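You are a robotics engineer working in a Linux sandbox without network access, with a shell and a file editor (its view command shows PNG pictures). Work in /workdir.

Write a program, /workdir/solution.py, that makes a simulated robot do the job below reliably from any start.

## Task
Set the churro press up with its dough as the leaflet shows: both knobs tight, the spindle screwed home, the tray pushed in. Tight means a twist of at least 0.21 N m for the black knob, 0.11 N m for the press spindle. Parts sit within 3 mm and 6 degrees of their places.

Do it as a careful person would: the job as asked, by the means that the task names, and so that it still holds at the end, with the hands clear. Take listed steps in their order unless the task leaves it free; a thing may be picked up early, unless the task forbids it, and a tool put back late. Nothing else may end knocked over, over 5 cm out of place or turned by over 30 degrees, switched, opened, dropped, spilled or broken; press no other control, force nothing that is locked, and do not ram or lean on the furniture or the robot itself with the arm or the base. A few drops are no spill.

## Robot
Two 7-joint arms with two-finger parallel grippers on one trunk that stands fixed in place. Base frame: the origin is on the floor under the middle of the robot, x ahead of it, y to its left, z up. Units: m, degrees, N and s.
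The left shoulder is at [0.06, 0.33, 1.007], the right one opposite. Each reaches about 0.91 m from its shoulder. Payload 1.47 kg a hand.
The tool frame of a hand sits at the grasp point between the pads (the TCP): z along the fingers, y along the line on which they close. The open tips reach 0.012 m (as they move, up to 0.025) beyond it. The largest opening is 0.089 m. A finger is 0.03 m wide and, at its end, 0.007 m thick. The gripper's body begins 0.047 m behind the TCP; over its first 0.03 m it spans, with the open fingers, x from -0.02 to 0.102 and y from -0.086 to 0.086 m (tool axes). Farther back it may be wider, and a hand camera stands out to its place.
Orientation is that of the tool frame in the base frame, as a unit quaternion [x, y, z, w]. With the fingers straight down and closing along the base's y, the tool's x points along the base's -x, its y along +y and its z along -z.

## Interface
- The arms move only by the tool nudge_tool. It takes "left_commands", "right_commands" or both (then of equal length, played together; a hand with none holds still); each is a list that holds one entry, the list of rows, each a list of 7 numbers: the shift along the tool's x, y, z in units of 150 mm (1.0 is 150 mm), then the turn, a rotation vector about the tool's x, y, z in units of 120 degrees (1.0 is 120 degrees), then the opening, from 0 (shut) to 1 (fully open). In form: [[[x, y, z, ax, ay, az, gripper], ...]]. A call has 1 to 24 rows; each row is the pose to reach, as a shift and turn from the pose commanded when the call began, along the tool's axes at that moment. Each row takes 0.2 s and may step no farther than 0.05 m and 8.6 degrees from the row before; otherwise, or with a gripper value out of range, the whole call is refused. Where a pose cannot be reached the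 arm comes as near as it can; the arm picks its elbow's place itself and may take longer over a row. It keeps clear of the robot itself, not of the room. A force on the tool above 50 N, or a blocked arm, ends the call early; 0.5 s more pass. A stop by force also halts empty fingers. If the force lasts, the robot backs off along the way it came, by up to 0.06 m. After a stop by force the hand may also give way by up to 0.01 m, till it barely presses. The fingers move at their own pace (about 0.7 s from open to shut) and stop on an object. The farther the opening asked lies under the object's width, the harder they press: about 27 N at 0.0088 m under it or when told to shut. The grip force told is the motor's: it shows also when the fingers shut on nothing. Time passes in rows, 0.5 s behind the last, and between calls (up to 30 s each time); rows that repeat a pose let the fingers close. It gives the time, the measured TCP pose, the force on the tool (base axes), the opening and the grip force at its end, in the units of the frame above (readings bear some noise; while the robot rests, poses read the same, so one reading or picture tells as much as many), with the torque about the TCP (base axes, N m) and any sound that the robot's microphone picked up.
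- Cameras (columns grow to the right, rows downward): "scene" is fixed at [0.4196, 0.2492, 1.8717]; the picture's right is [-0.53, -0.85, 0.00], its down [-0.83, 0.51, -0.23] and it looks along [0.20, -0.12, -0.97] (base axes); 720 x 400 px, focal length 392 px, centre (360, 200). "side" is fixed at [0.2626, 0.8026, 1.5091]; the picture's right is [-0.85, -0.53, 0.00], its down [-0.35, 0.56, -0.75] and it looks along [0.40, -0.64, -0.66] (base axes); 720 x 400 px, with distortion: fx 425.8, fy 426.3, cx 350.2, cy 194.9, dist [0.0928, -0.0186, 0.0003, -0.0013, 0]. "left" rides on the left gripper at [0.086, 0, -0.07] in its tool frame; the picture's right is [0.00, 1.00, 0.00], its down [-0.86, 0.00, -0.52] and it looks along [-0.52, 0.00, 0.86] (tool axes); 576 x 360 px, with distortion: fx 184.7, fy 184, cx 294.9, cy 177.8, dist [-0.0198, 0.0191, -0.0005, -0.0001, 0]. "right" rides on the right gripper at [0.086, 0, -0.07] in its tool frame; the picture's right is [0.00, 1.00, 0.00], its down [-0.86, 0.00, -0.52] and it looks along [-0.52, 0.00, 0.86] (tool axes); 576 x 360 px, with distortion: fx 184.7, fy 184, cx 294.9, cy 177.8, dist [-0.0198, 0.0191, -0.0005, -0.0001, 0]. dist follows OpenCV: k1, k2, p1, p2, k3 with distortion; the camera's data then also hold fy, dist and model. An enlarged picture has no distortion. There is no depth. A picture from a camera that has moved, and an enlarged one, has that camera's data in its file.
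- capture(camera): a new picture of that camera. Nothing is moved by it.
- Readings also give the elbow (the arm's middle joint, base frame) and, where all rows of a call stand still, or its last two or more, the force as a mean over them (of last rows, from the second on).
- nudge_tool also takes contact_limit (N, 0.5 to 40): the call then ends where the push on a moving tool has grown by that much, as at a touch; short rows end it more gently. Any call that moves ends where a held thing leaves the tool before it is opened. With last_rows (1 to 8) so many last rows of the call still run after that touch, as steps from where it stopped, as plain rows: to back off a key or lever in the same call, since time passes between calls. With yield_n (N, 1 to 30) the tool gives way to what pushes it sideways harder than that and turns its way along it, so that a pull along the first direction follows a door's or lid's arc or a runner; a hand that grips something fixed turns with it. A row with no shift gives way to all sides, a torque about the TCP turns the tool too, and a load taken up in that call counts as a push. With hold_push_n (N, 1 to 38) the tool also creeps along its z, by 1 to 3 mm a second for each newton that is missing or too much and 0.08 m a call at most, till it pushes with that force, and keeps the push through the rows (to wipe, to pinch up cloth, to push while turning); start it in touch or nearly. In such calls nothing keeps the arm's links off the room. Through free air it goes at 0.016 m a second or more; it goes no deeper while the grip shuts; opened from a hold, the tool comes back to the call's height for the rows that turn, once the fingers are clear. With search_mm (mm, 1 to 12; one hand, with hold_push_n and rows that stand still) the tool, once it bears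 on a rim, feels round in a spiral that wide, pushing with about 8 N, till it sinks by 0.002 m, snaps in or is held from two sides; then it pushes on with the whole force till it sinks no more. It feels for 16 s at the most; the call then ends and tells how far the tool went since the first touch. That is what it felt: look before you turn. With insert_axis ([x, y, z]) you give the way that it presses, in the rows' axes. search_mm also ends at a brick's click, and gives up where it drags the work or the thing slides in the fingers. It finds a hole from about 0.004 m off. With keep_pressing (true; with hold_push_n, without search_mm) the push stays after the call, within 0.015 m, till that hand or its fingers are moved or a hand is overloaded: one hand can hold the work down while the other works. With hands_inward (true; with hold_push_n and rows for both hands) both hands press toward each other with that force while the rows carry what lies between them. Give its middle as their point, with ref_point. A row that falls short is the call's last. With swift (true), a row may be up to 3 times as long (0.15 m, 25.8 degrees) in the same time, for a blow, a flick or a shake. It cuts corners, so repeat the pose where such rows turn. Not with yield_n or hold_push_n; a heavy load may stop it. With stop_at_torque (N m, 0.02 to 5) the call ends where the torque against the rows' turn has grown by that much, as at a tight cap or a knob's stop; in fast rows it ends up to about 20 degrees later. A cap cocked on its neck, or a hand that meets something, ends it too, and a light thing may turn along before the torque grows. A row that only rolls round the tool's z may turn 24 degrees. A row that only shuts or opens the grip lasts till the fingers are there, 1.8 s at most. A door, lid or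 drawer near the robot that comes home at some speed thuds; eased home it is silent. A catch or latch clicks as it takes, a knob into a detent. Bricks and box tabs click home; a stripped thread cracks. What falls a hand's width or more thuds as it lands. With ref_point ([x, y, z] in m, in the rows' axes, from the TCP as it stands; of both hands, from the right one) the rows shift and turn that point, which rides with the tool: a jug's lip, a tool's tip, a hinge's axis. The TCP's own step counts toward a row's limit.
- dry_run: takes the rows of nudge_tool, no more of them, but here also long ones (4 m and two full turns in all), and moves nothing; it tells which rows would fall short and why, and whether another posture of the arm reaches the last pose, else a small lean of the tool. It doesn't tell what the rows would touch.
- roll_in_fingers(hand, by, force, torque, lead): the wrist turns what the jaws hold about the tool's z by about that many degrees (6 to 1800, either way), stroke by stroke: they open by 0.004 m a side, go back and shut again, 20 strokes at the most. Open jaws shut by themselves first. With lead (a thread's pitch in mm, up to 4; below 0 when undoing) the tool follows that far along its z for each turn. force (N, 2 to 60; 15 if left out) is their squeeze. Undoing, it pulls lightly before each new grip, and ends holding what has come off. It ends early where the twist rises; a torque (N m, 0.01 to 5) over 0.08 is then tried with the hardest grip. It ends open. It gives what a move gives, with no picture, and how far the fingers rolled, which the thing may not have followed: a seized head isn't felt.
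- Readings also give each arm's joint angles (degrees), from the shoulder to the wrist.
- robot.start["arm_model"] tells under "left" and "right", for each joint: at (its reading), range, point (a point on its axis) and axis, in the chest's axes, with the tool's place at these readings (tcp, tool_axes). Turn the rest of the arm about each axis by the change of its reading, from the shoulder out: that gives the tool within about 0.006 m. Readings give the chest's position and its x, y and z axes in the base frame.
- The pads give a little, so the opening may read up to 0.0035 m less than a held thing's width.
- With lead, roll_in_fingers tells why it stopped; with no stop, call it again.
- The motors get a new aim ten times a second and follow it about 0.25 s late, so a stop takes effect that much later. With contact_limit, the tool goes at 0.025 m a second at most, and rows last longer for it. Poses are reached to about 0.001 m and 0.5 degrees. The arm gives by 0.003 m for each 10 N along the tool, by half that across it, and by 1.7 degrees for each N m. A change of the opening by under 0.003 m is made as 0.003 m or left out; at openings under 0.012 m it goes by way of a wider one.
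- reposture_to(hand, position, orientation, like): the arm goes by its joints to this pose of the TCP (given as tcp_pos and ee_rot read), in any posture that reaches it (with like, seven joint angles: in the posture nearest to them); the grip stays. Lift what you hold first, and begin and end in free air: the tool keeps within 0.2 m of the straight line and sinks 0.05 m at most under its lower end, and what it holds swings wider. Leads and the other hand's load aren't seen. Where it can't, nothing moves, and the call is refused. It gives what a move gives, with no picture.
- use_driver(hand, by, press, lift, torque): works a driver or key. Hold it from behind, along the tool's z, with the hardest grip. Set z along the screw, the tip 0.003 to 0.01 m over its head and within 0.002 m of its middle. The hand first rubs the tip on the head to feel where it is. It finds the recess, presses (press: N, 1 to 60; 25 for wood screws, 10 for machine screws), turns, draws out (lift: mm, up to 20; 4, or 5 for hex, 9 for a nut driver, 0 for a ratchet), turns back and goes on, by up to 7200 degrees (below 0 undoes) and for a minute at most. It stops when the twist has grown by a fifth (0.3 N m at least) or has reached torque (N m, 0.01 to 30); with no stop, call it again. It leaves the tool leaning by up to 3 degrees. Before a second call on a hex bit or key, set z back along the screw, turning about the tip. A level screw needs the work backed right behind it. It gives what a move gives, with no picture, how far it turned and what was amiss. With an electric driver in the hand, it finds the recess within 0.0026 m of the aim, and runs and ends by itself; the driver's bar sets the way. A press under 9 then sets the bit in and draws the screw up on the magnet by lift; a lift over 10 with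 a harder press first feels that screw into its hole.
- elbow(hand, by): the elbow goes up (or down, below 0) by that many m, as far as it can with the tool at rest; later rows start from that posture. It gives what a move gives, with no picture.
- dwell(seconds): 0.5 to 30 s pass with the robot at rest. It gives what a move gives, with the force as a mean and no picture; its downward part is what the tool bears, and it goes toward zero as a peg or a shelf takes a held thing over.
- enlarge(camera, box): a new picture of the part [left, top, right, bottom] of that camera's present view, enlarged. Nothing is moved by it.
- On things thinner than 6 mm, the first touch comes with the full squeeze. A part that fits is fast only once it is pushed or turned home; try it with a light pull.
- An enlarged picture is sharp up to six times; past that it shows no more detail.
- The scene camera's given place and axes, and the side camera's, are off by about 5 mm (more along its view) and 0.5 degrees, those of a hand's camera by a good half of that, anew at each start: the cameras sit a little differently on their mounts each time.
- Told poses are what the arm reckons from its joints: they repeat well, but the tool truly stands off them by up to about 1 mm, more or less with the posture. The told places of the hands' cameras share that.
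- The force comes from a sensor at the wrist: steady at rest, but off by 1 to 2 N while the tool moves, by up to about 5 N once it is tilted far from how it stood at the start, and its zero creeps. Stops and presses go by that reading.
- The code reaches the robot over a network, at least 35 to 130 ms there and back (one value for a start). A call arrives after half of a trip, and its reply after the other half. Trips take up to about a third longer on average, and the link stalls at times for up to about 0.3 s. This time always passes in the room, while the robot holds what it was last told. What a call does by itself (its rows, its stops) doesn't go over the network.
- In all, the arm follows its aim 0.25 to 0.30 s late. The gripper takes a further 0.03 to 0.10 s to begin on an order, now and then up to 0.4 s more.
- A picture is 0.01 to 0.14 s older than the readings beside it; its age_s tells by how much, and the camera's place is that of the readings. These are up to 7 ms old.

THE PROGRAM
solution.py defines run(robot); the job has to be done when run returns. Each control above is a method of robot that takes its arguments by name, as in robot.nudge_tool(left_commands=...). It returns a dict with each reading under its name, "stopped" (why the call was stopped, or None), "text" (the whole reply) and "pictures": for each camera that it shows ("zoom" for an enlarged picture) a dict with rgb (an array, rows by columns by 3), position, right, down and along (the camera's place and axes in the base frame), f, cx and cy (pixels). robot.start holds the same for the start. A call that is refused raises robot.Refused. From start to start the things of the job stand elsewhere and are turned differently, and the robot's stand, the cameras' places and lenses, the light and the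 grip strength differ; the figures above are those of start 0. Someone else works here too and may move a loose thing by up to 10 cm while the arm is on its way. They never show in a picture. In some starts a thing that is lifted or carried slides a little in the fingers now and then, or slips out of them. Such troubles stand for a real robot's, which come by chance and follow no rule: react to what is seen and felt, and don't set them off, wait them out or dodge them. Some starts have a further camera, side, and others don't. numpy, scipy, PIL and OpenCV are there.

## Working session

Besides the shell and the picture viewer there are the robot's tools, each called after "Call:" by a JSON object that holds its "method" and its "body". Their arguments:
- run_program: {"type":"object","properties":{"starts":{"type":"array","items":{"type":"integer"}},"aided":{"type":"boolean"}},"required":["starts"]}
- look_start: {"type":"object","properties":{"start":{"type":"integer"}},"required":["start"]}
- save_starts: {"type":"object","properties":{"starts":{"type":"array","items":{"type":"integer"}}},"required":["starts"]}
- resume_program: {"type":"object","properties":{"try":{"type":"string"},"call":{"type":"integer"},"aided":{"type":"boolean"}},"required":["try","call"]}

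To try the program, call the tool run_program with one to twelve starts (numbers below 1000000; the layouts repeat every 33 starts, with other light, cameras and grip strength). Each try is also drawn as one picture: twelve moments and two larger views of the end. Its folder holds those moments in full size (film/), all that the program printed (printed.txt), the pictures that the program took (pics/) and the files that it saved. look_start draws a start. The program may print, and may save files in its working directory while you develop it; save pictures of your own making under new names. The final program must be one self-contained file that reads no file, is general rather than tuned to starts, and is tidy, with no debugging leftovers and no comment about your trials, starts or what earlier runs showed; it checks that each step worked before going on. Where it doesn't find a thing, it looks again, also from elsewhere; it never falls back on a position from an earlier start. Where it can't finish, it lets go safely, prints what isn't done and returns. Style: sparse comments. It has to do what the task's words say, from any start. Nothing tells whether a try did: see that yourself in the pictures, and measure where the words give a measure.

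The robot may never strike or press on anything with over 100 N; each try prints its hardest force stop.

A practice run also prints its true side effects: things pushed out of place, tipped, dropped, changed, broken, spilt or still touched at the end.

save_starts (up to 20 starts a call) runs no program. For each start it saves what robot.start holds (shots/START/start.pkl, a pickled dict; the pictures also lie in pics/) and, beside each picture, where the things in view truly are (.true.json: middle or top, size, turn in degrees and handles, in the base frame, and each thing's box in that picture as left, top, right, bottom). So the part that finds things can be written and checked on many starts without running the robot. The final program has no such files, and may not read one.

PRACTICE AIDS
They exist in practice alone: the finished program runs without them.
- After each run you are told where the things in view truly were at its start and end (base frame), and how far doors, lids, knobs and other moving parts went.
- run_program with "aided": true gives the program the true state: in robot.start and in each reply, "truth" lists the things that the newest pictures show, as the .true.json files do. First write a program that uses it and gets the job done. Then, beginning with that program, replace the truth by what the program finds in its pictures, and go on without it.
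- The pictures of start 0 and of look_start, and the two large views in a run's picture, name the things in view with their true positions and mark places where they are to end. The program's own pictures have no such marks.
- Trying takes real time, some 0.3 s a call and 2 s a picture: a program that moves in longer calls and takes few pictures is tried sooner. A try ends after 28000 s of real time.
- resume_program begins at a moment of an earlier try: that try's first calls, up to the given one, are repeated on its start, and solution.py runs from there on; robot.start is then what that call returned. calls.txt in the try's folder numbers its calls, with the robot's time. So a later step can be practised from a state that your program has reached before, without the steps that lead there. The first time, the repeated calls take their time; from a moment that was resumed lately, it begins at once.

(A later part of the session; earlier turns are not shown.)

```bash
cd /workdir && cat src/c_arm.py
```

```text
# ---------------------------------------------------------------- arms

class Chain:
    """The kinematics of one arm."""
    EASY = np.radians([0, 30, 0, 100, 0, 30, 0])

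    def __init__(self, start, side):
        model = start["arm_model"][side]
        chest, axes = np.array(start["chest position"]), np.array(start["chest axes"])
        self.zero = np.radians(model["at"])
        self.low, self.high = np.radians(np.array(model["range"]) + [8, -8]).T
        self.points = np.array(model["point"]) @ axes + chest
        self.axes = np.array(model["axis"]) @ axes
        self.tool = Pose(np.array(model["tcp"]) @ axes + chest, (np.array(model["tool_axes"]) @ axes).T)
        self.shoulder = self.points[1]
        self.wrist = self.tool.R.T @ (self.points[5] - self.tool.p)
        self.span = np.linalg.norm(self.points[3] - self.points[1]) + np.linalg.norm(self.points[5] - self.points[3])

    def slack(self, pose):
        """How far the arm is from full stretch at this pose."""
        x, y, z = pose.R.T @ (self.shoulder - pose.p)
        return self.span - math.hypot(z - self.wrist[2], math.hypot(x, y) - math.hypot(*self.wrist[:2]))

    def forward(self, joints):
        link, points, axes = ORIGIN, [], []
        for point, axis, angle in zip(self.points, self.axes, np.degrees(joints - self.zero)):
            points.append(link.world(point))
            axes.append(link.R @ axis)
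            link = link.swung(axes[-1] * angle, points[-1])
        return link @ self.tool, np.array(points), np.array(axes)

    def posture(self, goal):
        """Joint angles near the easy posture that reach the goal."""
        joints = self.EASY.copy()
        for i in range(45):
            pose, points, axes = self.forward(joints)
            error = np.r_[goal.p - pose.p, 0.3 * np.radians(turn_of(goal.R @ pose.R.T))]
            J = np.vstack([np.cross(axes, pose.p - points).T, 0.3 * axes.T])
            inverse = J.T @ np.linalg.inv(J @ J.T + 1e-4 * np.eye(6))
            step = inverse @ error + (np.eye(7) - inverse @ J) @ (self.EASY - joints) * (0.2 if i < 35 else 0)
            joints = np.clip(joints + step * min(1.0, 0.3 / (abs(step).max() + 1e-9)), self.low, self.high)
        return np.degrees(joints)


class Hand:
    """One arm with its gripper and camera."""

    def __init__(self, robot, side):
        self.robot, self.side = robot, side
        self.state = robot.start
        self.chain = Chain(robot.start, side)
        self.lens = robot.start["pictures"][side]
        self.mount, self.stand = ORIGIN, None
        self.opening = self.gap

    def reading(self, name):
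        return np.array(self.state[f"{self.side}_{name}"], float)

    @property
    def pose(self):
        return Pose(self.reading("tcp_pos"), Rotation.from_quat(self.reading("ee_rot")).as_matrix())

    @property
    def heading(self):
        return wrapped(self.pose.heading + 180)

    @property
    def gap(self):
        return float(self.reading("finger_gap"))

    @property
    def squeeze(self):
        return float(self.reading("grip_force"))

    def facing(self, place):
        """The heading from the shoulder to a place."""
        return math.degrees(math.atan2(*(place - self.chain.shoulder)[1::-1]))

    def play(self, rows, **options):
        """Runs rows of (pose, opening); tells why they were cut short, if they were."""
        back = self.pose.inverse()
        commands = []
        for pose, opening in rows:
            step = back @ pose
            commands.append([float(v) for v in (*step.p / 0.15, *turn_of(step.R) / 120, min(1.0, opening / FULL_GAP))])
        self.state = self.robot.nudge_tool(**{f"{self.side}_commands": [commands]}, **options)
        return self.state["stopped"]

    def move(self, goal, step=0.035, **options):
        """A straight move in even rows; tells why it was cut short, if it was."""
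        for _ in range(8):
            start = self.pose
            count = max(1, math.ceil(np.linalg.norm(goal.p - start.p) / step),
                        math.ceil(np.linalg.norm(turn_of(goal.R @ start.R.T)) / 7))
            rows = [(start.toward(goal, min(1.0, (i + 1) / count)), self.opening) for i in range(count + 1)]
            stopped = self.play(rows[:24], **options)
            if stopped or count <= 24:
                break
        return stopped

    def swing(self, axis, turn, shift, opening, **options):
        """Sets the fingers, then turns about an upright axis and shifts on the way."""
        start, self.opening = self.pose, opening
        shares = np.linspace(0, 1, 1 + max(1, math.ceil(abs(turn) / 7.8)))
        return self.play([(start.swung(UP * turn * s, axis).moved(shift * s), opening) for s in shares], **options)

    def go(self, goal, step=0.035):
        """A move through free air."""
        for _ in range(3):
            stopped = self.move(goal, step)
            off = np.linalg.norm(goal.p - self.pose.p) + MM * np.linalg.norm(turn_of(goal.R @ self.pose.R.T))
            if stopped or off < 3 * MM:
                break
        if stopped or off > 0.008:
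            raise Retry(f"the {self.side} hand did not get there ({stopped})")

    def settle(self, point, place):
        """Brings a point of the tool's frame down to a place. Joints stick in tiny moves, so it corrects from above."""
        for attempt in range(3):
            if attempt:
                self.move(self.pose.raised(0.004))
            self.go(self.pose.moved(place - self.pose.world(point)), step=0.01)
            if apart(self.pose.world(point), place) < 0.45 * MM:
                break

    def travel(self, goal):
        """A long move of the empty hand, high over the table, into an easy posture."""
        try:
            self.state = self.robot.reposture_to(
                hand=self.side, position=goal.p.tolist(), orientation=Rotation.from_matrix(goal.R).as_quat().tolist(),
                like=self.chain.posture(goal).tolist())
        except self.robot.Refused:
            self.go(goal)

    def set_gap(self, opening):
        self.opening = opening
        self.play([(self.pose, opening)] * 2)

    def twist(self, axis, count):
        """The torque about an upright axis, as a mean of some readings."""
        total = 0.0
        for _ in range(count):
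            self.state = self.robot.dwell(seconds=0.5)
            total += (self.reading("moment") + np.cross(self.pose.p - axis, self.reading("contact_force")))[2]
        return total / count

    def look(self, point=None, size=None):
        """A picture that spans this size round the point, or the camera's whole field."""
        height, width = self.lens["rgb"].shape[:2]
        box = [0, 0, width, height]
        if point is not None:
            x, y, z = (self.pose @ LENS @ self.mount).local(point)
            half = np.clip(self.lens["f"] * size / 2 / z, height / 12, height / 2) * np.array([width / height, 1])
            middle = np.array([x, y]) * self.lens["f"] / z + [self.lens["cx"], self.lens["cy"]]
            middle = np.clip(middle, half, [width, height] - half)
            box = [int(round(v)) for v in (*(middle - half), *(middle + half))]
        picture = self.robot.enlarge(camera=self.side, box=box)["pictures"]["zoom"]
        return View(picture, self.mount, self.pose, self.gap)
```

```bash
cd /workdir && cat src/d_job.py
```

```text
# ---------------------------------------------------------------- the job

# In mm: where the pads' lowest corners go on the part (height, aside), the part's thickness there, and the
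# openings to come down with, to hold with and to let go with. The leans are in order of preference.
Grip = namedtuple("Grip", "height aside thick wide shut loose leans")
GRIPS = {
    DIE: Grip(22.5, 0, 43, 58, 0, 52, (38, 42, 46)),
    SEAL: Grip(1.6, 25, 5, 18, 0, 13, (38, 42, 46)),
    BARREL: Grip(72, 0, 51, 66, 0, 60, (35, 40, 30, 45)),
    DOUGH: Grip(41, 0, 36, 56, 34, 48, (35, 40, 30, 45)),
    PISTON: Grip(13.5, 0, 16, 32, 0, 22, (30, 35, 25, 40, 45)),
    YOKE: Grip(11.5, 0, 28, 44, 0, 38, (35, 40, 30, 45, 50)),
    KNOB: Grip(2, 0, 30, 44, 0, 38, (42, 46, 38, 50, 34, 54, 30, 58)),
    SPINDLE: Grip(78, 0, 45, 62, 0, 55, (30, 35, 25, 40, 45)),
    TRAY: Grip(4.5, 73.7, 3, 24, 0, 14, (30, 35, 25, 40)),
}
# The height of a part's foot over the stand's, in mm: where it enters, where it is let go, where it belongs.
Levels = namedtuple("Levels", "entry release home")
LEVELS = {
    DIE: Levels(70, 54, 54), SEAL: Levels(88, 85, 75), BARREL: Levels(88, 80, 80), DOUGH: Levels(180, 144, 88),
    PISTON: Levels(180, 169.5, 146), YOKE: Levels(200, 180.5, 180.5), KNOB: Levels(200, 198, 190.5),
    SPINDLE: Levels(206, 204, 176), TRAY: Levels(20, 12, 12),
}
# Pitch in mm, the hand's stroke in degrees, the pads' height on the part in mm, and the twist to tighten to.
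Thread = namedtuple("Thread", "pitch stroke height tight")
THREADS = {KNOB: Thread(1.25, 60, 5, 0.33), SPINDLE: Thread(3.0, 90, 80, 0.2)}
CRUISE = TABLE + 0.23


def tool_on(pose, grip, heading, lean, side=1):
    """The tool's pose for this grip on a part that stands upright."""
    corner = upright(pose.p, heading).at(0, side * grip.aside * MM, grip.height * MM).p
    return grip_pose(corner, heading, lean, grip.thick * MM)


class Thing:
    """A loose thing with its pose on the table, or a fitted part with its seat in the stand's frame."""

    def __init__(self, shape, floor=0):
        self.shape, self.floor = shape, TABLE + floor * MM
        self.pose = self.seat = None


class Job:
    def __init__(self, robot):
        self.robot = robot
        self.left, self.right = Hand(robot, "left"), Hand(robot, "right")
        self.stand, self.block, self.dish = Thing(STAND), Thing(BLOCK), Thing(DISH)
        self.die, self.seal, self.barrel = Thing(DIE, 14), Thing(SEAL), Thing(BARREL)
        self.dough, self.piston, self.yoke = Thing(DOUGH, 4), Thing(PISTON), Thing(YOKE)
        self.knobs, self.spindle, self.tray = [Thing(KNOB), Thing(KNOB)], Thing(SPINDLE, 4), Thing(TRAY)
        self.things = [self.stand, self.block, self.dish, self.die, self.seal, self.barrel, self.dough,
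                       self.piston, self.yoke, *self.knobs, self.spindle, self.tray]

    def scenery(self, but=()):
        return [(t.shape, self.stand.pose @ t.seat if t.seat else t.pose)
                for t in self.things if (t.pose or t.seat) and t not in but]

    def fitted(self, stand, but=None):
        return [(t.shape, stand @ t.seat) for t in self.things if t.seat and t is not but]

    # ------------------------------------------------------------ finding

    def locate(self, view, thing):
        """Updates a loose thing's pose if the picture shows it."""
        shape, found = thing.shape, []
        rivals = [pose for other, pose in self.scenery(but=[thing]) if other.colour == shape.colour]
        for score, pose in view.patches(shape, thing.floor, 4):
            if score > 0.4 and all(apart(pose.p, rival.p) > 0.025 for rival in rivals):
                large = shape.size > 0.1
                fit = view.fit(shape, pose, 0.022 if large else 0.008, 6 if large else 45, doubt=(20, 20, 4, 0, 0, 20),
                               others=self.fitted(pose) if thing is self.stand else ())
                if fit.match > max(0.5, 1.2 - score):
                    found.append((score + fit.match - (2 * apart(pose.p, thing.pose.p) if thing.pose else 0), fit.pose))
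        if found:
            pose = max(found, key=lambda item: item[0])[1]
            thing.pose = upright([*pose.p[:2], thing.floor], pose.heading)
        return bool(found)

    def look_over(self, hand, place, size):
        """Looks down on a place from high above; tells which loose things it saw."""
        heading = hand.facing(place)
        for back in np.arange(0.1, 0.3, 0.02):
            goal = Pose(np.r_[(place - back * ahead(heading))[:2], TABLE + 0.27], leaning(heading, 35))
            if hand.chain.slack(goal) > 0.05:
                break
        self.take_turn(hand)
        hand.travel(goal)
        view = hand.look(np.r_[place[:2], TABLE], size)
        return [t for t in self.things if not t.seat and self.locate(view, t)]

    def find(self, hand, thing):
        side = 1 if hand is self.left else -1
        places = [(thing.pose.p, 0.32)] if thing.pose else []
        places += [(np.array([x, 0.1 + side * y, TABLE]), 0.36) for x, y in ((0.68, 0.25), (0.62, 0.1), (0.7, 0.4))]
        if not any(thing in self.look_over(hand, place, size) for place, size in places):
            raise Failed(f"the {thing.shape.name} is not to be seen standing on the table")

    def take_turn(self, hand):
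        """Parks the other hand and lifts this one clear of everything."""
        self.park(self.right if hand is self.left else self.left)
        self.rise(hand)

    @staticmethod
    def rise(hand):
        if hand.pose.p[2] < CRUISE + 0.04:
            hand.go(hand.pose.raised(CRUISE + 0.05 - hand.pose.p[2]))

    def park(self, hand):
        goal = Pose(np.array([0.47, 0.5 if hand is self.left else -0.42, TABLE + 0.32]), leaning(0, 25))
        if np.linalg.norm(hand.pose.p - goal.p) > 0.02:
            self.rise(hand)
            hand.travel(goal)

    def calibrate(self, hand):
        """Finds how the hand's camera is mounted, from several views of the stand."""
        hand.mount = ORIGIN
        self.find(hand, self.stand)
        stand, views = self.stand.pose, []
        hole = stand.at(z=SHELF * MM).p
        for swing, least in ((0, 31), (-40, 25), (0, 52), (40, 40)):
            for lean in range(least, 60, 3):
                goal = Pose(hole, leaning(hand.facing(hole) + swing, lean) @ LENS.R).at(z=-0.3) @ LENS.inverse()
                if hand.chain.slack(goal) > 0.03:
                    break
            hand.go(goal)
            views.append(hand.look(hole, 0.22))
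        fits = [view.fit(STAND, stand, 0.018, 3, 0.009, FREE, self.fitted(stand)) for view in views]
        for _ in range(2):
            mount, stand, _ = solve_mount(views, fits)
            fits = [View(view.picture, mount, view.tool, view.gap).fit(STAND, stand, 0.004, doubt=FREE, others=self.fitted(stand)) for view in views]
            fits = [Fit(view.eye @ mount.inverse() @ view.eye.inverse() @ fit.pose, fit.match) for view, fit in zip(views, fits)]
        hand.mount, hand.stand, error = solve_mount(views, fits)
        if error > 0.8 or min(fit.match for fit in fits) < 0.55:
            raise Retry("the views of the stand disagree")

    def sight_stand(self, hand, others=()):
        """Measures the stand afresh from where the hand is."""
        view = hand.look(hand.stand.at(-0.01, 0, SHELF * MM).p, 0.19)
        fit = view.fit(STAND, hand.stand, 0.006, 1.5, others=self.fitted(hand.stand) + list(others))
        if fit.match < 0.55:
            raise Retry("the stand is not where it was")
        hand.stand = upright([*fit.pose.p[:2], hand.stand.p[2]], fit.pose.heading)
        self.stand.pose = hand.stand
        return hand.stand

    # ------------------------------------------------------------ taking

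    def plan(self, hand, thing, seat):
        """The grip with most room and reach at both ends: lean, side, heading at the table, heading at the seat."""
        shape, grip = thing.shape, GRIPS[thing.shape]
        around = self.scenery(but=[thing, self.block, self.dish] if thing.floor > TABLE else [thing])
        posts = [(STAND, hand.stand)] if shape in (DIE, SEAL, BARREL) else []
        sweep = (0, -30) if shape in THREADS else (0,)

        def rated(pose, heading, lean, side, gap, scenery):
            tool = tool_on(pose, grip, heading, lean, side)
            room = min(clearance(tool, gap * MM, scenery), hand.chain.slack(tool.raised(0.03)) - 0.015, 0.018)
            return room - 2e-5 * abs(wrapped(heading - hand.facing(pose.p)))

        def near(pose, step):
            first = hand.facing(pose.p) + wrapped(pose.heading - hand.facing(pose.p), step)
            return first + step * np.arange(-(70 // step), 70 // step + 1)

        plans = []
        for (rank, lean), side in itertools.product(enumerate(grip.leans), (1, -1) if shape is SEAL else (1,)):
            if shape in (YOKE, TRAY):
                pairs = [([thing.pose.heading + turn], [seat.heading + turn])
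                         for turn in (range(-70, 71, 10) if shape is YOKE else [90])]
            else:
                ends = seat.heading + np.arange(-8, 9, 2) if posts else near(seat, 5)
                pairs = [(near(thing.pose, shape.period or 5), ends)]
            for starts, ends in pairs:
                room, start = max((rated(thing.pose, h, lean, side, grip.wide, around), h) for h in starts)
                space, end = max((min(rated(seat, h + s, lean, side, grip.loose, posts) for s in sweep), h) for h in ends)
                plans.append((min(room, space + 0.006) + 0.1 * (room + space) - 0.001 * rank, lean, side, start, end))
        return max(plans)[1:]

    def take(self, hand, thing, seat):
        """Grips a part; gives its pose in the tool's frame and the heading it is to be set down with."""
        self.find(hand, thing)
        shape, grip = thing.shape, GRIPS[thing.shape]
        entry = hand.stand @ seat.raised((LEVELS[shape].entry - LEVELS[shape].home) * MM)
        lean, side, start, end = self.plan(hand, thing, entry)
        pose, above = thing.pose.raised(hand.stand.p[2] - TABLE), shape.height - grip.height * MM
        goal = tool_on(pose, grip, start, lean, side)
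        hand.set_gap(grip.wide * MM)
        hand.go(goal.raised(max(TABLE + 0.15 - pose.p[2] - grip.height * MM, 0.05)))
        hand.go(goal.raised(above + 0.02), step=0.025)
        pose = self.sight_loose(hand, shape, pose, 0.012)
        goal = tool_on(pose, grip, start + wrapped(pose.heading - thing.pose.heading) * (shape.period > 0), lean, side)
        hand.go(goal.raised(above + 0.006))
        hand.move(goal, step=0.005, contact_limit=5)
        if hand.pose.p[2] > goal.p[2] + 0.002:
            raise Retry(f"the fingers met something on the way to the {shape.name}")
        pose = self.sight_loose(hand, shape, pose, 0.004)
        goal = tool_on(pose, grip, hand.heading, lean, side)
        if apart(goal.p, hand.pose.p) > 1.2 * MM:
            hand.move(goal, step=0.005, contact_limit=5)
        hand.set_gap(grip.shut * MM)
        if not self.holds(hand, shape):
            raise Retry(f"the fingers missed the {shape.name}")
        if not shape.period:
            pose = upright(pose.p, hand.heading)
        heading = entry.heading if shape.period == 180 else wrapped(end - hand.heading + pose.heading)
        return hand.pose.inverse() @ pose, heading

    @staticmethod
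    def holds(hand, shape):
        return hand.squeeze > 1.2 and abs(hand.gap / MM - GRIPS[shape].thick) < min(4, GRIPS[shape].thick / 2)

    @staticmethod
    def sight_loose(hand, shape, pose, reach):
        fit = hand.look(pose.raised(shape.height * 0.8).p, shape.width * 1.3 + 2 * reach).fit(shape, pose, reach, 5)
        if fit.match < 0.5:
            raise Retry(f"the {shape.name} is not where it was")
        return upright([*fit.pose.p[:2], pose.p[2]], fit.pose.heading)

    def sight_held(self, hand, shape, held):
        """Measures how the part sits in the fingers; if it has slid, then downward."""
        if not self.holds(hand, shape):
            raise Retry(f"the {shape.name} has left the fingers")
        pose, shape = hand.pose @ held, SQUEEZED_DOUGH if shape is DOUGH else shape
        view = hand.look(pose.at(z=shape.height * 0.8).p, shape.width * 1.3 + 0.016)
        fit = view.level(shape, pose, -np.arange(0, 0.02, 0.004), (1, 1, 5, 0, 1.5, 2))
        if abs(fit.pose.p[2] - pose.p[2]) < 0.0025:
            fit = view.refine(shape, pose, (2, 2, 0, 0, 0.3, 2))
        if fit.match < 0.4:
            raise Retry(f"the {shape.name} is not in the fingers as it was")
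        return hand.pose.inverse() @ fit.pose

    # ------------------------------------------------------------ placing

    def carry(self, hand, thing, seat, held, heading):
        """Lifts a part and carries it high over its seat."""
        shape = thing.shape
        hand.go(hand.pose.raised(0.035), step=0.01)
        held = self.sight_held(hand, shape, held)
        hand.go(hand.pose.raised(CRUISE - (hand.pose @ held).p[2]), step=0.025)
        hand.go(upright([*(hand.stand @ seat).p[:2], CRUISE], heading) @ held.inverse(), step=0.025)
        return held

    def insert(self, hand, thing, seat, held, heading):
        """Lines the part up over its seat and lowers it; where it meets a rim, it tries again."""
        shape, levels = thing.shape, LEVELS[thing.shape]

        def foot(height):
            return upright((hand.stand @ seat).p, heading).raised(height * MM - seat.p[2])

        for _ in range(3):
            for height in (levels.entry + 14, levels.entry + 7):
                held = self.sight_held(hand, shape, held)
                self.sight_stand(hand, [(shape, hand.pose @ held)])
                hand.go(foot(height) @ held.inverse(), step=0.02)
            hand.settle(held.p, foot(levels.entry + 2.5).p)
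            hand.move(hand.pose.raised(foot(levels.release - 3).p[2] - hand.pose.world(held.p)[2]),
                      step=0.003, contact_limit=5)
            missing = hand.pose.world(held.p)[2] - foot(levels.release).p[2]
            if self.start_thread(hand, hand.pose.world(held.p)) if shape in THREADS else missing < 0.003:
                return hand.pose @ held
            hand.go(hand.pose.raised(0.018 + foot(levels.entry).p[2] - hand.pose.world(held.p)[2]), step=0.005)
        raise Retry(f"the {shape.name} does not go into its place")

    @staticmethod
    def start_thread(hand, axis):
        """Gives a part its first turn; tells whether it then holds against a light pull."""
        hand.swing(axis, -30, -UP * 0.3 * MM, hand.opening)
        before = hand.pose
        holds = hand.move(before.raised(0.006), step=0.002, contact_limit=4) and hand.gap > 0.01
        if holds:
            hand.move(before, step=0.002)
        return holds

    def sight_fitted(self, hand, thing, seat):
        """Where a part sits on the stand, in the stand's frame."""
        shape = thing.shape
        stand = self.sight_stand(hand, [(shape, hand.stand @ seat)] if not thing.seat else ())
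        pose, others = stand @ seat, [(STAND, stand)] + self.fitted(stand, but=thing)
        view = hand.look(pose.at(z=shape.height).p, shape.width * 1.3 + 0.016)
        if shape in THREADS:
            pose = view.sweep(shape, pose, 0.003, 30, 0, others)
        fit = view.level(shape, pose, np.arange(-0.004, 0.013, 0.004), (2, 2, 5, 0.5, 0.5, 10), others)
        return Fit(stand.inverse() @ fit.pose, fit.match)

    def fit_part(self, hand, thing, seat):
        shape = thing.shape
        held, heading = self.take(hand, thing, seat)
        held = self.carry(hand, thing, seat, held, heading)
        pose = self.insert(hand, thing, seat, held, heading)
        hand.set_gap(GRIPS[shape].loose * MM)
        hand.go(hand.pose.raised(0.04), step=0.02)
        hand.set_gap(max(GRIPS[shape].loose, 50) * MM)
        if shape in THREADS:
            seat = hand.stand.inverse() @ upright([*(hand.stand @ seat).p[:2], pose.p[2]], pose.heading)
        fit = self.sight_fitted(hand, thing, seat)
        if fit.match < 0.4 or apart(fit.pose.p, seat.p) > 0.003 or abs(fit.pose.p[2] - seat.p[2]) > 0.005:
            raise Failed(f"the {shape.name} is not seen in its place")
        thing.seat = upright([*fit.pose.p[:2], fit.pose.p[2] if shape in THREADS else seat.p[2]], fit.pose.heading)

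    # ------------------------------------------------------------ screwing

    def screw(self, thing):
        """Runs a part down its thread, stroke by stroke, and tightens it."""
        hand, shape, thread = self.left, thing.shape, THREADS[thing.shape]
        grip = GRIPS[shape]._replace(height=thread.height)
        self.take_turn(hand)
        pose = hand.stand @ thing.seat
        first, last = (hand.facing(pose.p) + side * thread.stroke / 2 for side in (1, -1))
        for lean in range(30, 56, 2):
            if min(hand.chain.slack(tool_on(pose, grip, heading, lean)) for heading in (first, last)) > 0.03:
                break
        hand.set_gap(grip.wide * MM)
        hand.go(tool_on(pose, grip, (first + last) / 2, lean).raised(0.06))
        pose = hand.stand @ self.sight_fitted(hand, thing, thing.seat).pose
        pose = upright(pose.p, first - (first - pose.heading) % shape.period)
        hand.go(tool_on(pose, grip, pose.heading, lean).raised(0.03))
        hand.move(tool_on(pose, grip, pose.heading, lean), step=0.005, contact_limit=5)
        turns, snug, twist = (thing.seat.p[2] / MM - LEVELS[shape].home + 3) / thread.pitch + 1, None, 0.0
        turned_by = 0.0
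        while twist < thread.tight and turned_by < (360 * turns if snug is None else snug + 60):
            before, room = hand.heading, wrapped(hand.heading - last)
            if room < 2:
                goal = tool_on(pose.raised(-thread.pitch * MM * turned_by / 360), grip, first, lean)
                turn = wrapped(first - before)
                hand.swing(pose.p, turn, goal.p - hand.pose.swung(UP * turn, pose.p).p, grip.loose * MM)
                continue
            turn = room if snug is None else min(room, 3)
            stopped = hand.swing(pose.p, -turn, -UP * thread.pitch * MM * turn / 360, 0,
                                 **({"stop_at_torque": 0.4 * thread.tight} if snug is None else {}))
            turned_by += wrapped(before - hand.heading)
            if stopped or snug is not None:
                twist = hand.twist(pose.p, 6)
                if snug is None and twist > 0.3 * thread.tight:
                    snug = turned_by
                log("TWIST", round(turned_by), round(twist, 3))
        hand.set_gap(grip.loose * MM)
        log("FREE", hand.twist(pose.p, 2))
        hand.go(hand.pose.raised(0.04), step=0.02)
        fit = self.sight_fitted(hand, thing, upright([*thing.seat.p[:2], LEVELS[shape].home * MM]))
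        log("SCREWED", fp(fit.pose), fit.match)
        thing.seat = upright([*thing.seat.p[:2], LEVELS[shape].home * MM], fit.pose.heading)

    # ------------------------------------------------------------ the tray

    def push_tray(self, hand, seat):
        thing = self.tray
        held, _ = self.take(hand, thing, seat)
        hand.go(hand.pose.raised(0.04), step=0.01)
        held = self.sight_held(hand, TRAY, held)
        aside = hand.stand.local(hand.pose.world(held.p))[1]
        for y in (aside, 0):
            hand.go(hand.stand.at(-0.122, y, 0.04) @ held.inverse(), step=0.02)
        held = self.sight_held(hand, TRAY, held)
        self.sight_stand(hand, [(TRAY, hand.pose @ held)])
        hand.go(hand.stand.at(-0.117, 0, 0.026) @ held.inverse(), step=0.01)
        hand.move(hand.stand.at(-0.117, 0, 0.0135) @ held.inverse(), step=0.003, contact_limit=4)
        hand.move(hand.stand.at(seat.p[0] + 0.006, 0, 0.013) @ held.inverse(), step=0.005, contact_limit=8)
        log("TRAY", fp(hand.stand.inverse() @ hand.pose @ held))
        hand.set_gap(GRIPS[TRAY].loose * MM)
        hand.go(hand.pose.raised(0.05), step=0.02)
        fit = self.sight_fitted(hand, thing, seat)
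        log("SEATED", fp(fit.pose), fit.match)
        thing.seat = seat
```

```bash
cd /workdir && cat src/z_debug.py build.py e10.py lg.sh fm.py dev.py
```

```text
# ---------------------------------------------------------------- development only
import pickle, base64, traceback, os, time
np.set_printoptions(precision=2, suppress=True, linewidth=200)
LOG = open('log.txt', 'w'); CALLS = [0]; PIC = [0]
def log(*a): print(f'[{CALLS[0]}]', *a, file=LOG, flush=True)
def fp(P): return f'{P.p / MM} h{P.heading:.1f} t{P.tilt:.1f}'
class Spy:
    def __init__(s, robot): s.r = robot; s.start = robot.start; s.Refused = robot.Refused
    def __getattr__(s, n):
        f = getattr(s.r, n)
        def g(**k):
            r = f(**k); CALLS[0] += 1
            side = k.get('hand') or k.get('camera') or ('left' if 'left_commands' in k else 'right' if 'right_commands' in k else None)
            if n != 'enlarge':
                for sd in ([side] if side in ('left', 'right') else ['left']):
                    if f'{sd}_tcp_pos' in r:
                        log(n, sd[0], np.array(r[f'{sd}_tcp_pos']) / MM, 'F', np.array(r[f'{sd}_contact_force']), 'M', r[f'{sd}_moment'], 'gap', round(r[f'{sd}_finger_gap'] / MM, 1), r[f'{sd}_grip_force'], 'q', np.array(r[f'{sd}_joint angles']).round().astype(int), {a: b for a, b in k.items() if isinstance(b, (int, float))} or '', r['stopped'] or '', [l for l in r['text'].split('\n') if 'sound' in l or 'heard' in l] or '')
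            return r
        return g
import inspect
def logged(method):
    def g(s, shape, pose, *a, **k):
        f = method(s, shape, pose, *a, **k)
        caller = inspect.stack(0)[1].function
        if caller not in ('locate', 'fit', 'level', 'g') and not (caller == '<listcomp>' and method.__name__ == 'refine'):
            b = inspect.signature(method).bind(s, shape, pose, *a, **k); b.apply_defaults(); others = b.arguments['others']
            PIC[0] += 1; name = f'f{PIC[0]:03d}_{shape.name.split()[-1]}'
            log('FIT', name, caller, method.__name__, 'match %.2f' % f.match, fp(f.pose), 'd', (f.pose.p - pose.p) / MM)
            im = (255 * (s.picture['rgb'] / 255.) ** 0.7).astype(np.uint8)
            P, n = s.outline(shape, f.pose, others)
            for u in s.project(f.pose.world(P)): cv2.circle(im, tuple(int(a) for a in np.round(u * 16)), 12, (255, 0, 255), -1, cv2.LINE_AA, 4)
            cv2.imwrite(name + '.jpg', im[..., ::-1])
            pickle.dump(dict(picture=s.picture, eye=tuple(s.eye), tool=s.tool and tuple(s.tool), gap=s.gap, pose=tuple(pose), fit=tuple(f.pose), args=[v for n, v in b.arguments.items() if n not in ('self', 'shape', 'pose', 'others')], others=[(a.name, tuple(b)) for a, b in others]), open(name + '.pkl', 'wb'))
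        return f
    return g
View.fit, View.level, View.refine = logged(View.fit), logged(View.level), logged(View.refine)
def snap(hand, name, point=None, size=None):
    v = hand.look(point, size); cv2.imwrite(name + '.jpg', (255 * (v.picture['rgb'] / 255.) ** 0.7).astype(np.uint8)[..., ::-1]); return v
def checkpoint(job, name):
    T = lambda p: None if p is None else tuple(p)
    keep = {k: v for k, v in job.robot.start.items() if k in ('arm_model', 'chest position', 'chest axes')}
    keep['pictures'] = {s: {k: (np.zeros(v.shape[:2] + (0,)) if k == 'rgb' else v) for k, v in job.robot.start['pictures'][s].items()} for s in ('left', 'right')}
    d = dict(call=CALLS[0], start=keep, hands=[(T(h.mount), T(h.stand), h.opening, {k: v for k, v in h.state.items() if k.startswith(h.side)}) for h in (job.left, job.right)], things=[(T(t.pose), T(t.seat)) for t in job.things])
    pickle.dump(d, open(f'cp_{name}.pkl', 'wb')); log('CHECKPOINT', name)
def make_job(robot):
    robot = Spy(robot)
    if not RESUME: return Job(robot)
    d = pickle.loads(base64.b64decode(RESUME)); CALLS[0] = d['call']; P = lambda p: None if p is None else Pose(*p)
    robot.start = {**d['hands'][0][3], **d['hands'][1][3], **robot.start, **d['start']}
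    job = Job(robot)
    for h, (m, s, o, _) in zip((job.left, job.right), d['hands']): h.mount, h.stand, h.opening = P(m), P(s), o
    for t, (p, s) in zip(job.things, d['things']): t.pose, t.seat = P(p), P(s)
    return job
import sys,base64,pickle,glob
# build.py [exp.py [run_dir checkpoint]]
s=''.join(open(f'/workdir/src/{f}.py').read().rstrip('\n')+'\n\n\n' for f in('a_geom','b_shapes','b_view','c_arm','d_job')).rstrip('\n')+'\n'
if len(sys.argv)>1:
    r=''
    if len(sys.argv)>2:
        d=glob.glob(f'/workdir/runs/{sys.argv[2]}*')[0]; b=open(f'{d}/cp_{sys.argv[3]}.pkl','rb').read(); r=base64.b64encode(b).decode(); print(d,'call',pickle.loads(b)['call'])
    s+=open('/workdir/src/z_debug.py').read()+f'RESUME={r!r}\n'+open(sys.argv[1]).read()
open('/workdir/solution.py','w').write(s); compile(s,'s','exec')
def run(robot):
    job=make_job(robot); h=job.left; r=job.right
    try:
        job.knobs[0].seat=upright([0,-POST*MM,0.1905]); r.opening=0.038; r.go(r.pose.raised(0.04))
        job.fit_part(r,job.knobs[1],upright([0,POST*MM,0.1905])); checkpoint(job,'k2on')
        job.screw(job.knobs[1]); checkpoint(job,'k2')
        job.fit_part(h,job.spindle,upright([*job.yoke.seat.p[:2],0.176])); checkpoint(job,'spon')
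    except Exception: log(traceback.format_exc())
#!/bin/bash
# lg.sh RUN : compact log
cat /workdir/runs/$1*/log.txt | sed -e 's/ q \[[^]]*\]//' -e 's/nudge_tool //' -e 's/stopped in row \([0-9]*\) ([a-z]* hand):/STOP\1/' -e 's/; the commanded pose.*//' -e 's/  */ /g' | cut -c1-170
import sys,glob,cv2
from pm import sheet
d=glob.glob(f'/workdir/runs/{sys.argv[1]}*')[0]; fs=[]
for p in sys.argv[3:]: fs+=sorted(glob.glob(f'{d}/{p}.jpg'))
sheet('/tmp/m.png',int(sys.argv[2]),[cv2.imread(f)[...,::-1] for f in fs],[f.split('/')[-1][:-4] for f in fs])
import pickle,sys,glob,os
for f in ('a_geom','b_shapes','b_view','c_arm'): exec(open(f'/workdir/src/{f}.py').read())
from pm import sheet
np.set_printoptions(precision=2,suppress=True,linewidth=160)
def draw(v,items,k=1):
    im=cv2.resize(v.picture['rgb'],None,fx=k,fy=k,interpolation=cv2.INTER_CUBIC)
    im=(255*(im/255.)**0.7).astype(np.uint8)
    for i,(sh,po) in enumerate(items):
        P,n=v.outline(sh,po,[x for j,x in enumerate(items) if j!=i])
        for u in v.project(po.p+P@po.R.T): cv2.circle(im,tuple(int(a) for a in np.round(((u+.5)*k-.5)*16)),12,(255,0,255),-1,cv2.LINE_AA,4)
    return im
def mk(d,mount=ORIGIN):
    return View(d['picture'],mount,Pose(*d['tool']) if d.get('tool') is not None else None,d.get('gap'))
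STARTS=[0,2,4,6,9,11,12,14,16,19,21,22]
def load(s): return pickle.load(open(f'/workdir/runs/008_start{s}/views.pkl','rb'))
SHAPES={s.name:s for s in(STAND,BLOCK,DIE,SEAL,BARREL,DISH,DOUGH,PISTON,YOKE,KNOB,SPINDLE,TRAY)}
def rec(run,name):
    f=glob.glob(f'/workdir/runs/{run}*/{name}*.pkl')[0]; d=pickle.load(open(f,'rb'))
    v=View(d['picture'],ORIGIN,d['tool'] and Pose(*d['tool']),d['gap']); v.eye=Pose(*d['eye'])
    v.pose,v.was,v.args,v.others=Pose(*d['pose']),Pose(*d['fit']),d['args'],[(SHAPES[a],Pose(*b)) for a,b in d['others']]
    v.shape=[s for n,s in SHAPES.items() if n.split()[-1]==f[:-4].split('_')[-1]][0]
    return v
def fp(P): return f'{P.p / MM} h{P.heading:.1f} t{P.tilt:.1f}'
import json
def pic(run,n,mount=ORIGIN,gap=0.0887):
    f=glob.glob(f'/workdir/runs/{run}*/pics/{n}*.png')[0]; d=json.load(open(f[:-4]+'.json')); d['rgb']=cv2.imread(f)[...,::-1].copy()
    v=View(d,mount); v.tool=View(d).eye@LENS.inverse(); v.gap=gap; return v
def cp(run,name): return pickle.load(open(glob.glob(f'/workdir/runs/{run}*/cp_{name}.pkl')[0],'rb'))
```

```bash
cd /workdir && ls runs; ls start0/pics; cat shots/0/pics/000_scene.true.json 2>/dev/null | head -c 5000 || ls shots/0 shots/0/pics; nproc; free -g
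```

```text
001_start0
004_start0
005_start0
006_start0
007_start0
008_start0
008_start11
008_start12
008_start14
008_start16
008_start19
008_start2
008_start21
008_start22
008_start4
008_start6
008_start9
009_start0
010_start0
011_start0
012_start0
013_start0
014_start0
015_start0
016_start0
017_start0
018_start0
018_start1
018_start2
018_start3
018_start4
018_start5
018_start6
018_start7
019_start0
019_start10
019_start4
019_start6
019_start8
020_start0
020_start10
020_start4
020_start6
020_start8
021_start0
000_left.json
000_left.png
000_right.json
000_right.png
000_scene.json
000_scene.png
000_side.json
000_side.png
{"time_s": 0.0, "things": [{"name": "press stand", "centre": [0.705, 0.122, 0.84], "size": [0.18, 0.17, 0.2], "yaw": -89.0, "tilt": 0, "foot_top_z": [0.74, 0.94], "box": [307, 141, 387, 223]}, {"name": "star die", "centre": [0.681, 0.407, 0.771], "size": [0.056, 0.056, 0.034], "yaw": -95.0, "tilt": 0, "foot_top_z": [0.754, 0.788], "box": [255, 231, 275, 251]}, {"name": "barrel seal", "centre": [0.686, 0.546, 0.742], "size": [0.055, 0.055, 0.005], "yaw": -106.0, "tilt": 0, "foot_top_z": [0.74, 0.745], "box": [214, 257, 234, 277]}, {"name": "press barrel", "centre": [0.558, 0.255, 0.79], "size": [0.051, 0.051, 0.1], "yaw": -105.0, "tilt": 0, "foot_top_z": [0.74, 0.84], "box": [323, 236, 344, 259]}, {"name": "chilled dough", "centre": [0.648, -0.345, 0.773], "size": [0.04, 0.04, 0.058], "yaw": -51.0, "tilt": 0, "foot_top_z": [0.744, 0.802], "box": [478, 107, 497, 127]}, {"name": "press piston", "centre": [0.549, 0.428, 0.755], "size": [0.042, 0.042, 0.03], "yaw": -65.0, "tilt": 0, "foot_top_z": [0.74, 0.77], "box": [276, 278, 292, 293]}, {"name": "press yoke", "centre": [0.819, -0.208, 0.753], "size": [0.15, 0.057, 0.026], "yaw": -113.0, "tilt": 0, "foot_top_z":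 [0.74, 0.766], "box": [393, 91, 441, 109]}, {"name": "catch tray", "centre": [0.659, -0.055, 0.75], "size": [0.082, 0.15, 0.02], "yaw": -79.0, "tilt": 0, "foot_top_z": [0.74, 0.76], "box": [379, 140, 432, 192]}, {"name": "black knob", "centre": [0.576, -0.218, 0.751], "size": [0.03, 0.031, 0.023], "yaw": -83.0, "tilt": 0, "foot_top_z": [0.74, 0.763], "box": [460, 154, 472, 165]}, {"name": "black knob", "centre": [0.644, -0.191, 0.751], "size": [0.03, 0.031, 0.023], "yaw": -83.0, "tilt": 0, "foot_top_z": [0.74, 0.763], "box": [440, 141, 451, 151]}, {"name": "press spindle", "centre": [0.673, 0.307, 0.796], "size": [0.048, 0.048, 0.104], "yaw": -95.0, "tilt": 0, "foot_top_z": [0.744, 0.848], "box": [284, 212, 302, 229]}, {"name": "dough dish", "centre": [0.648, -0.345, 0.743], "size": [0.08, 0.08, 0.007], "yaw": -51.0, "tilt": 0, "foot_top_z": [0.74, 0.747], "box": [470, 108, 499, 135]}]}2
               total        used        free      shared  buff/cache   available
Mem:               3           0           3           0           0           3
Swap:              0           0           0
```

View /workdir/start0/pics/000_scene.png

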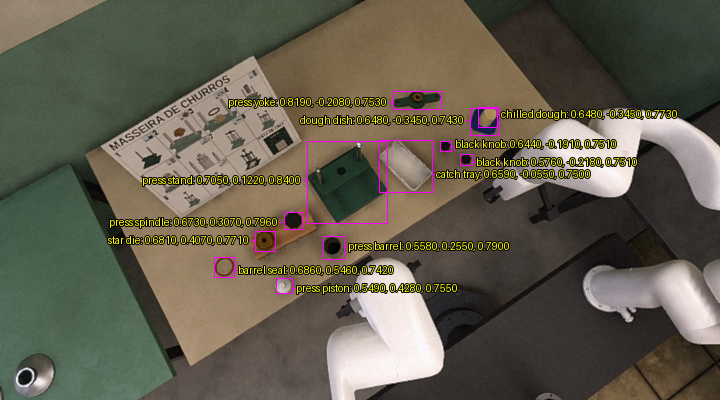

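```bash
cd /workdir && for f in e5 e6 e7 e8 e9; do echo "--- $f"; cat $f.py; done; ./lg.sh 021 | tail -50
```

```text
--- e5
def twist(h,axis):
    return (h.reading('moment')+np.cross(h.pose.p-axis,h.reading('contact_force')))[2]
def tru(h,name):
    for t in h.state.get('truth',[]) or []:
        if t['name']==name and t['centre'][2]>0.85: log('  TRUTH',t['centre'],t['yaw'],t['tilt'],t['foot_top_z'])
def run(robot):
    job=make_job(robot); h=job.right
    try:
        for y in (-POST,):
            thing=job.knobs[0]; seat=upright([0,y*MM,0.191])
            held,heading=job.take(h,thing,seat); log('held',fp(held),'heading',heading,'gap',h.gap, 'hand heading',h.heading)
            heading+=30
            held=job.bring(h,thing,held,heading,seat,0.200)
            checkpoint(job,'kover'); log('HELD',repr(held.p),repr(turn_of(held.R)))
            log('missing',job.lower(h,held,0.197)/MM); snap(h,'knob_low',h.pose.p,0.11); tru(h,'black knob')
            axis=h.pose.world(held.p); first=h.pose; shut=h.opening
            for i in range(12):
                start=h.pose; t0=twist(h,axis)
                rows=[(start.swung(-UP*7.5*(k+1),axis).raised(-0.00003*(k+1)),0) for k in range(8)]
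                s=h.play(rows+rows[-1:],stop_at_torque=0.1); log('STROKE',i,s,'twist',twist(h,axis)-t0,'head',h.heading); tru(h,'black knob')
                if s: break
                if i==0: 
                    h.move(h.pose.raised(0.002)); log('pull'); h.move(h.pose.raised(-0.002))
                h.set_gap(0.038)
                v=h.look(axis+UP*0.02,0.06); f=v.fit(KNOB,upright(axis,h.heading),0.004,30,0.006,FREE); log('knob',fp(h.stand.inverse()@f.pose))
                first=first.raised(-0.00024)
                h.go(first); h.set_gap(0)
    except Exception: log(traceback.format_exc())
--- e6
def tru(h,name):
    for t in h.state.get('truth',[]) or []:
        if t['name']==name: log('  TRUTH',t['centre'],t['yaw'],t['tilt'],t['foot_top_z'])
def run(robot):
    job=make_job(robot); h=job.right
    try:
        thing=job.knobs[0]; seat=upright([0,-POST*MM,0.191])
        held,heading=job.take(h,thing,seat); log('held',fp(held),'heading',heading,'gap',h.gap, 'hand heading',h.heading)
        for i in range(12):
            held=job.sight_held(h,KNOB,held); log('held',fp(held))
            h.go(h.pose.raised(0.012),step=0.006)
        for i in range(3):
            h.go(h.pose.raised(0.1),step=0.025); h.go(h.pose.raised(-0.1),step=0.025)
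            held=job.sight_held(h,KNOB,held); log('held',fp(held))
    except Exception: log(traceback.format_exc())
--- e7
def twist(h,axis):
    f,m=h.rest()
    return (m+np.cross(h.pose.p-axis,f))[2]
def tru(h,name):
    h.move(h.pose,rest=0)
    for t in h.state.get('truth',[]) or []:
        if t['name']==name and t['centre'][2]>0.85: log('  TRUTH',t['centre'],t['yaw'],t['tilt'],t['foot_top_z'])
def run(robot):
    job=make_job(robot); h=job.right
    try:
        axis=h.stand.at(0,-POST*MM,0.2).p; first=h.pose
        for i in range(40):
            start=h.pose
            rows=[(start.swung(-UP*7.5*(k+1),axis).raised(-0.00003*(k+1)),0) for k in range(8)]
            s=h.play([(start,0)]+rows,stop_at_torque=0.1)
            if s: break
            first=first.raised(-0.00022); end=h.pose
            h.play([(end,0.038)]+[(end.toward(first,(k+1)/8),0.038) for k in range(8)])
        log('STOP',i,'head',h.heading,twist(h,axis)); tru(h,'black knob'); checkpoint(job,'kstop')
        h.set_gap(0.038); log('open',twist(h,axis)); h.go(first); log('open',twist(h,axis)); h.set_gap(0); log('shut',twist(h,axis))
        start=h.pose
        for k in range(20):
            h.play([(start.swung(-UP*3*(k+1),axis),0)]); log('STEP',3*k+3,'head %.1f twist %.3f'%(h.heading,twist(h,axis)),h.state['text'][-0:0]); tru(h,'black knob')
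        h.set_gap(0.038); log('open',twist(h,axis))
    except Exception: log(traceback.format_exc())
--- e8
def run(robot):
    job=make_job(robot); T=robot.start['truth']; R=job.robot
    def items(n): return [t for t in T if t['name']==n]
    def grab(h,t,shape):
        g=GRIPS[shape]; pose=upright([*t['centre'][:2],t['foot_top_z'][0]],t['yaw']+90)
        head=h.facing(pose.p); head+=wrapped(pose.heading-head,60)*(shape is KNOB)
        goal=tool_on(pose,g,head,40,1); h.opening=g.wide*MM
        h.travel(goal.raised(0.2)); h.go(goal.raised(0.04)); h.move(goal,step=0.01); h.set_gap(0); h.go(h.pose.raised(0.1))
    def rel(h,name):
        r=R.enlarge(camera=h.side,box=[200,100,400,225])
        c=[h.pose.local(np.array(t['centre']))/MM for t in r['truth'] if t['name']==name and apart(t['centre'],h.pose.p)<0.04 and t['centre'][2]>0.8]
        return c and c[0].round(0)
    try:
        out=[]
        for (n,shape),k in zip((('press piston',PISTON),),items('black knob')):
            L,Q=job.left,job.right
            grab(L,items(n)[0],shape); grab(Q,k,KNOB)
            out+=[(L.gap,Q.gap),rel(L,n),rel(Q,'black knob')]; lost={}
            for i in range(8):
                rows=[[-0.1*np.sin(np.pi*(j+1)/8)**2*-np.sin(np.radians(40))/0.15,0,-0.1*np.sin(np.pi*(j+1)/8)**2*np.cos(np.radians(40))/0.15,0,0,0,0] for j in range(24)]
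                s=R.nudge_tool(left_commands=[rows],right_commands=[rows]); L.state=Q.state=s
                for h in (L,Q):
                    if h.gap<0.004 and h.side not in lost: lost[h.side]=i
            out+=[lost,rel(L,n),rel(Q,'black knob')]
        log('RES',out)
    except Exception: log('RES',traceback.format_exc()[-300:])
--- e9
def run(robot):
    job=make_job(robot); T=robot.start['truth']; R=job.robot
    def items(n): return [t for t in T if t['name']==n]
    def grab(h,t,shape):
        g=GRIPS[shape]; pose=upright([*t['centre'][:2],t['foot_top_z'][0]],t['yaw']+90)
        head=h.facing(pose.p); head+=wrapped(pose.heading-head,60)*(shape is KNOB)
        goal=tool_on(pose,g,head,40,1); h.opening=g.wide*MM
        h.travel(goal.raised(0.2)); h.go(goal.raised(0.04)); h.move(goal,step=0.01); h.set_gap(0)
    last={}
    def rel(h,name,tag):
        r=R.enlarge(camera=h.side,box=[240,130,336,190]) if tag=='first' else h.state
        c=[(h.pose.R@h.pose.local(np.array(t['centre']))/MM,t['tilt']) for t in r['truth'] if t['name']==name and apart(t['centre'],h.pose.p)<0.06 and abs(t['centre'][2]-h.pose.p[2])<0.06]
        if h.gap<0.004: log('RES',name,tag,'t',r.get('clock'),'LOST',h.state['text'].count('thud')); return False
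        if c and (name not in last or np.linalg.norm(last[name]-c[0][0])>1.8):
            last[name]=c[0][0]; log('RES',name,tag,'t',r.get('clock'),c[0][0].round(0),c[0][1])
        return True
    try:
        for h,n,shape in ((job.left,'press barrel',BARREL),(job.right,'black knob',KNOB),(job.left,'star die',DIE)):
            grab(h,items(n)[0],shape); rel(h,n,'first'); home=h.pose
            h.move(home.raised(0.03),step=0.01); ok=rel(h,n,'lift')
            for i in range(24):
                if not ok: break
                if i%4==3: h.state=R.dwell(seconds=3); tag='rest'
                else: h.move(home.raised([0.15,0.09,0.03][i%4]),step=0.025); tag='move%d'%(i%4)
                ok=rel(h,n,f'{i}{tag}')
            if ok: h.move(home,step=0.004,contact_limit=5)
            h.set_gap(GRIPS[shape].wide*MM); h.go(home.raised(0.2))
    except Exception: log('RES',traceback.format_exc()[-300:])
[280] r [ 729.4 53.5 1004.6] F [ 0.4 0. -0.3] M [-0.02, 0.05, 0.0] gap 38.3 0.2 
[281] r [ 726.2 60.7 1001.5] F [ 0.9 0.4 -0.2] M [-0.07, 0.11, -0.03] gap 38.3 0.0 
[282] r [ 725.5 60.2 1020.4] F [ 0.6 0.7 -0.4] M [-0.11, 0.05, -0.07] gap 38.3 0.1 
[283] reposture_to r [ 477.2 -238.9 1009.8] F [ 0.2 0.3 -0.4] M [-0.05, 0.01, -0.03] gap 38.3 0.0 
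[285] r [ 477.4 -238.7 1009.7] F [ 0.3 0.2 -0.6] M [-0.03, 0.01, -0.02] gap 44.4 0.1 
[286] r [ 567.7 -218.5 918.3] F [ 0.6 0.2 -0.3] M [-0.04, 0.04, -0.03] gap 44.4 0.0 
[287] r [ 566.6 -217.6 810.3] F [ 0.6 0.3 -0.4] M [-0.05, 0.03, -0.03] gap 44.4 0.0 
[288] FIT f001_knob sight_loose fit match 1.00 [ 574.8 -217.31 740.29] h7.0 t0.0 d [ 0.37 -0.08 0.62]
[289] r [ 567.4 -218.8 795.2] F [ 0.2 0.4 -0.4] M [-0.04, -0.01, -0.05] gap 44.4 0.0 
[290] r [ 567.5 -218.1 769.7] F [ 0.4 0.3 -0.5] M [-0.04, 0.01, -0.04] gap 44.4 0.1 {'contact_limit': 5} 
[291] FIT f002_knob sight_loose fit match 0.98 [ 574.9 -216.96 739.98] h7.0 t0.0 d [0.1 0.35 0.31]
[292] r [ 567.5 -218.1 769.8] F [ 0.4 0.4 -0.4] M [-0.04, 0.02, -0.06] gap 29.9 26.8 
[293] r [ 568. -217.8 804.3] F [ 0.6 0.2 -0.8] M [-0.05, 0.03, -0.04] gap 29.9 26.7 
[294] FIT f003_knob sight_held level match 1.00 [ 575.07 -216.18 775.5 ] h7.4 t0.0 d [-0.33 0.48 1.33]
[294] FIT f004_knob sight_held refine match 0.82 [ 575.08 -216.35 774.18] h7.3 t0.0 d [-0.31 0.31 0. ]
[295] r [ 567.7 -218.9 1000.3] F [ 0.4 0.4 -0.8] M [-0.06, 0.01, -0.06] gap 29.9 27.0 
[296] r [ 722.7 180.4 1000.8] F [ 0.1 0.3 -0.9] M [0.0, -0.03, -0.02] gap 29.9 26.9 
[297] FIT f005_knob sight_held level match 0.85 [726.92 187.49 971.63] h51.2 t0.4 d [0.13 0.96 0.92]
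[297] FIT f006_knob sight_held refine match 0.79 [727.06 187.51 970.72] h51.1 t0.3 d [0.27 0.98 0.01]
[298] FIT f007_stand sight_stand fit match 0.37 [729.48 123.89 739.68] h0.8 t0.0 d [0.79 0.5 0. ]
[298] Traceback (most recent call last):
 File "solution.py", line 1063, in run
 job.fit_part(r,job.knobs[1],upright([0,POST*MM,0.1905])); checkpoint(job,'k2on')
 ~~~~~~~~~~~~^^^^^^^^^^^^^^^^^^^^^^^^^^^^^^^^^^^^^^^^^^^^
 File "solution.py", line 929, in fit_part
 pose = self.insert(hand, thing, seat, held, heading)
 File "solution.py", line 893, in insert
 self.sight_stand(hand, [(shape, hand.pose @ held)])
 ~~~~~~~~~~~~~~~~^^^^^^^^^^^^^^^^^^^^^^^^^^^^^^^^^^^
 File "solution.py", line 782, in sight_stand
 raise Retry("the stand is not where it was")
<run_path>.Retry: the stand is not where it was
```

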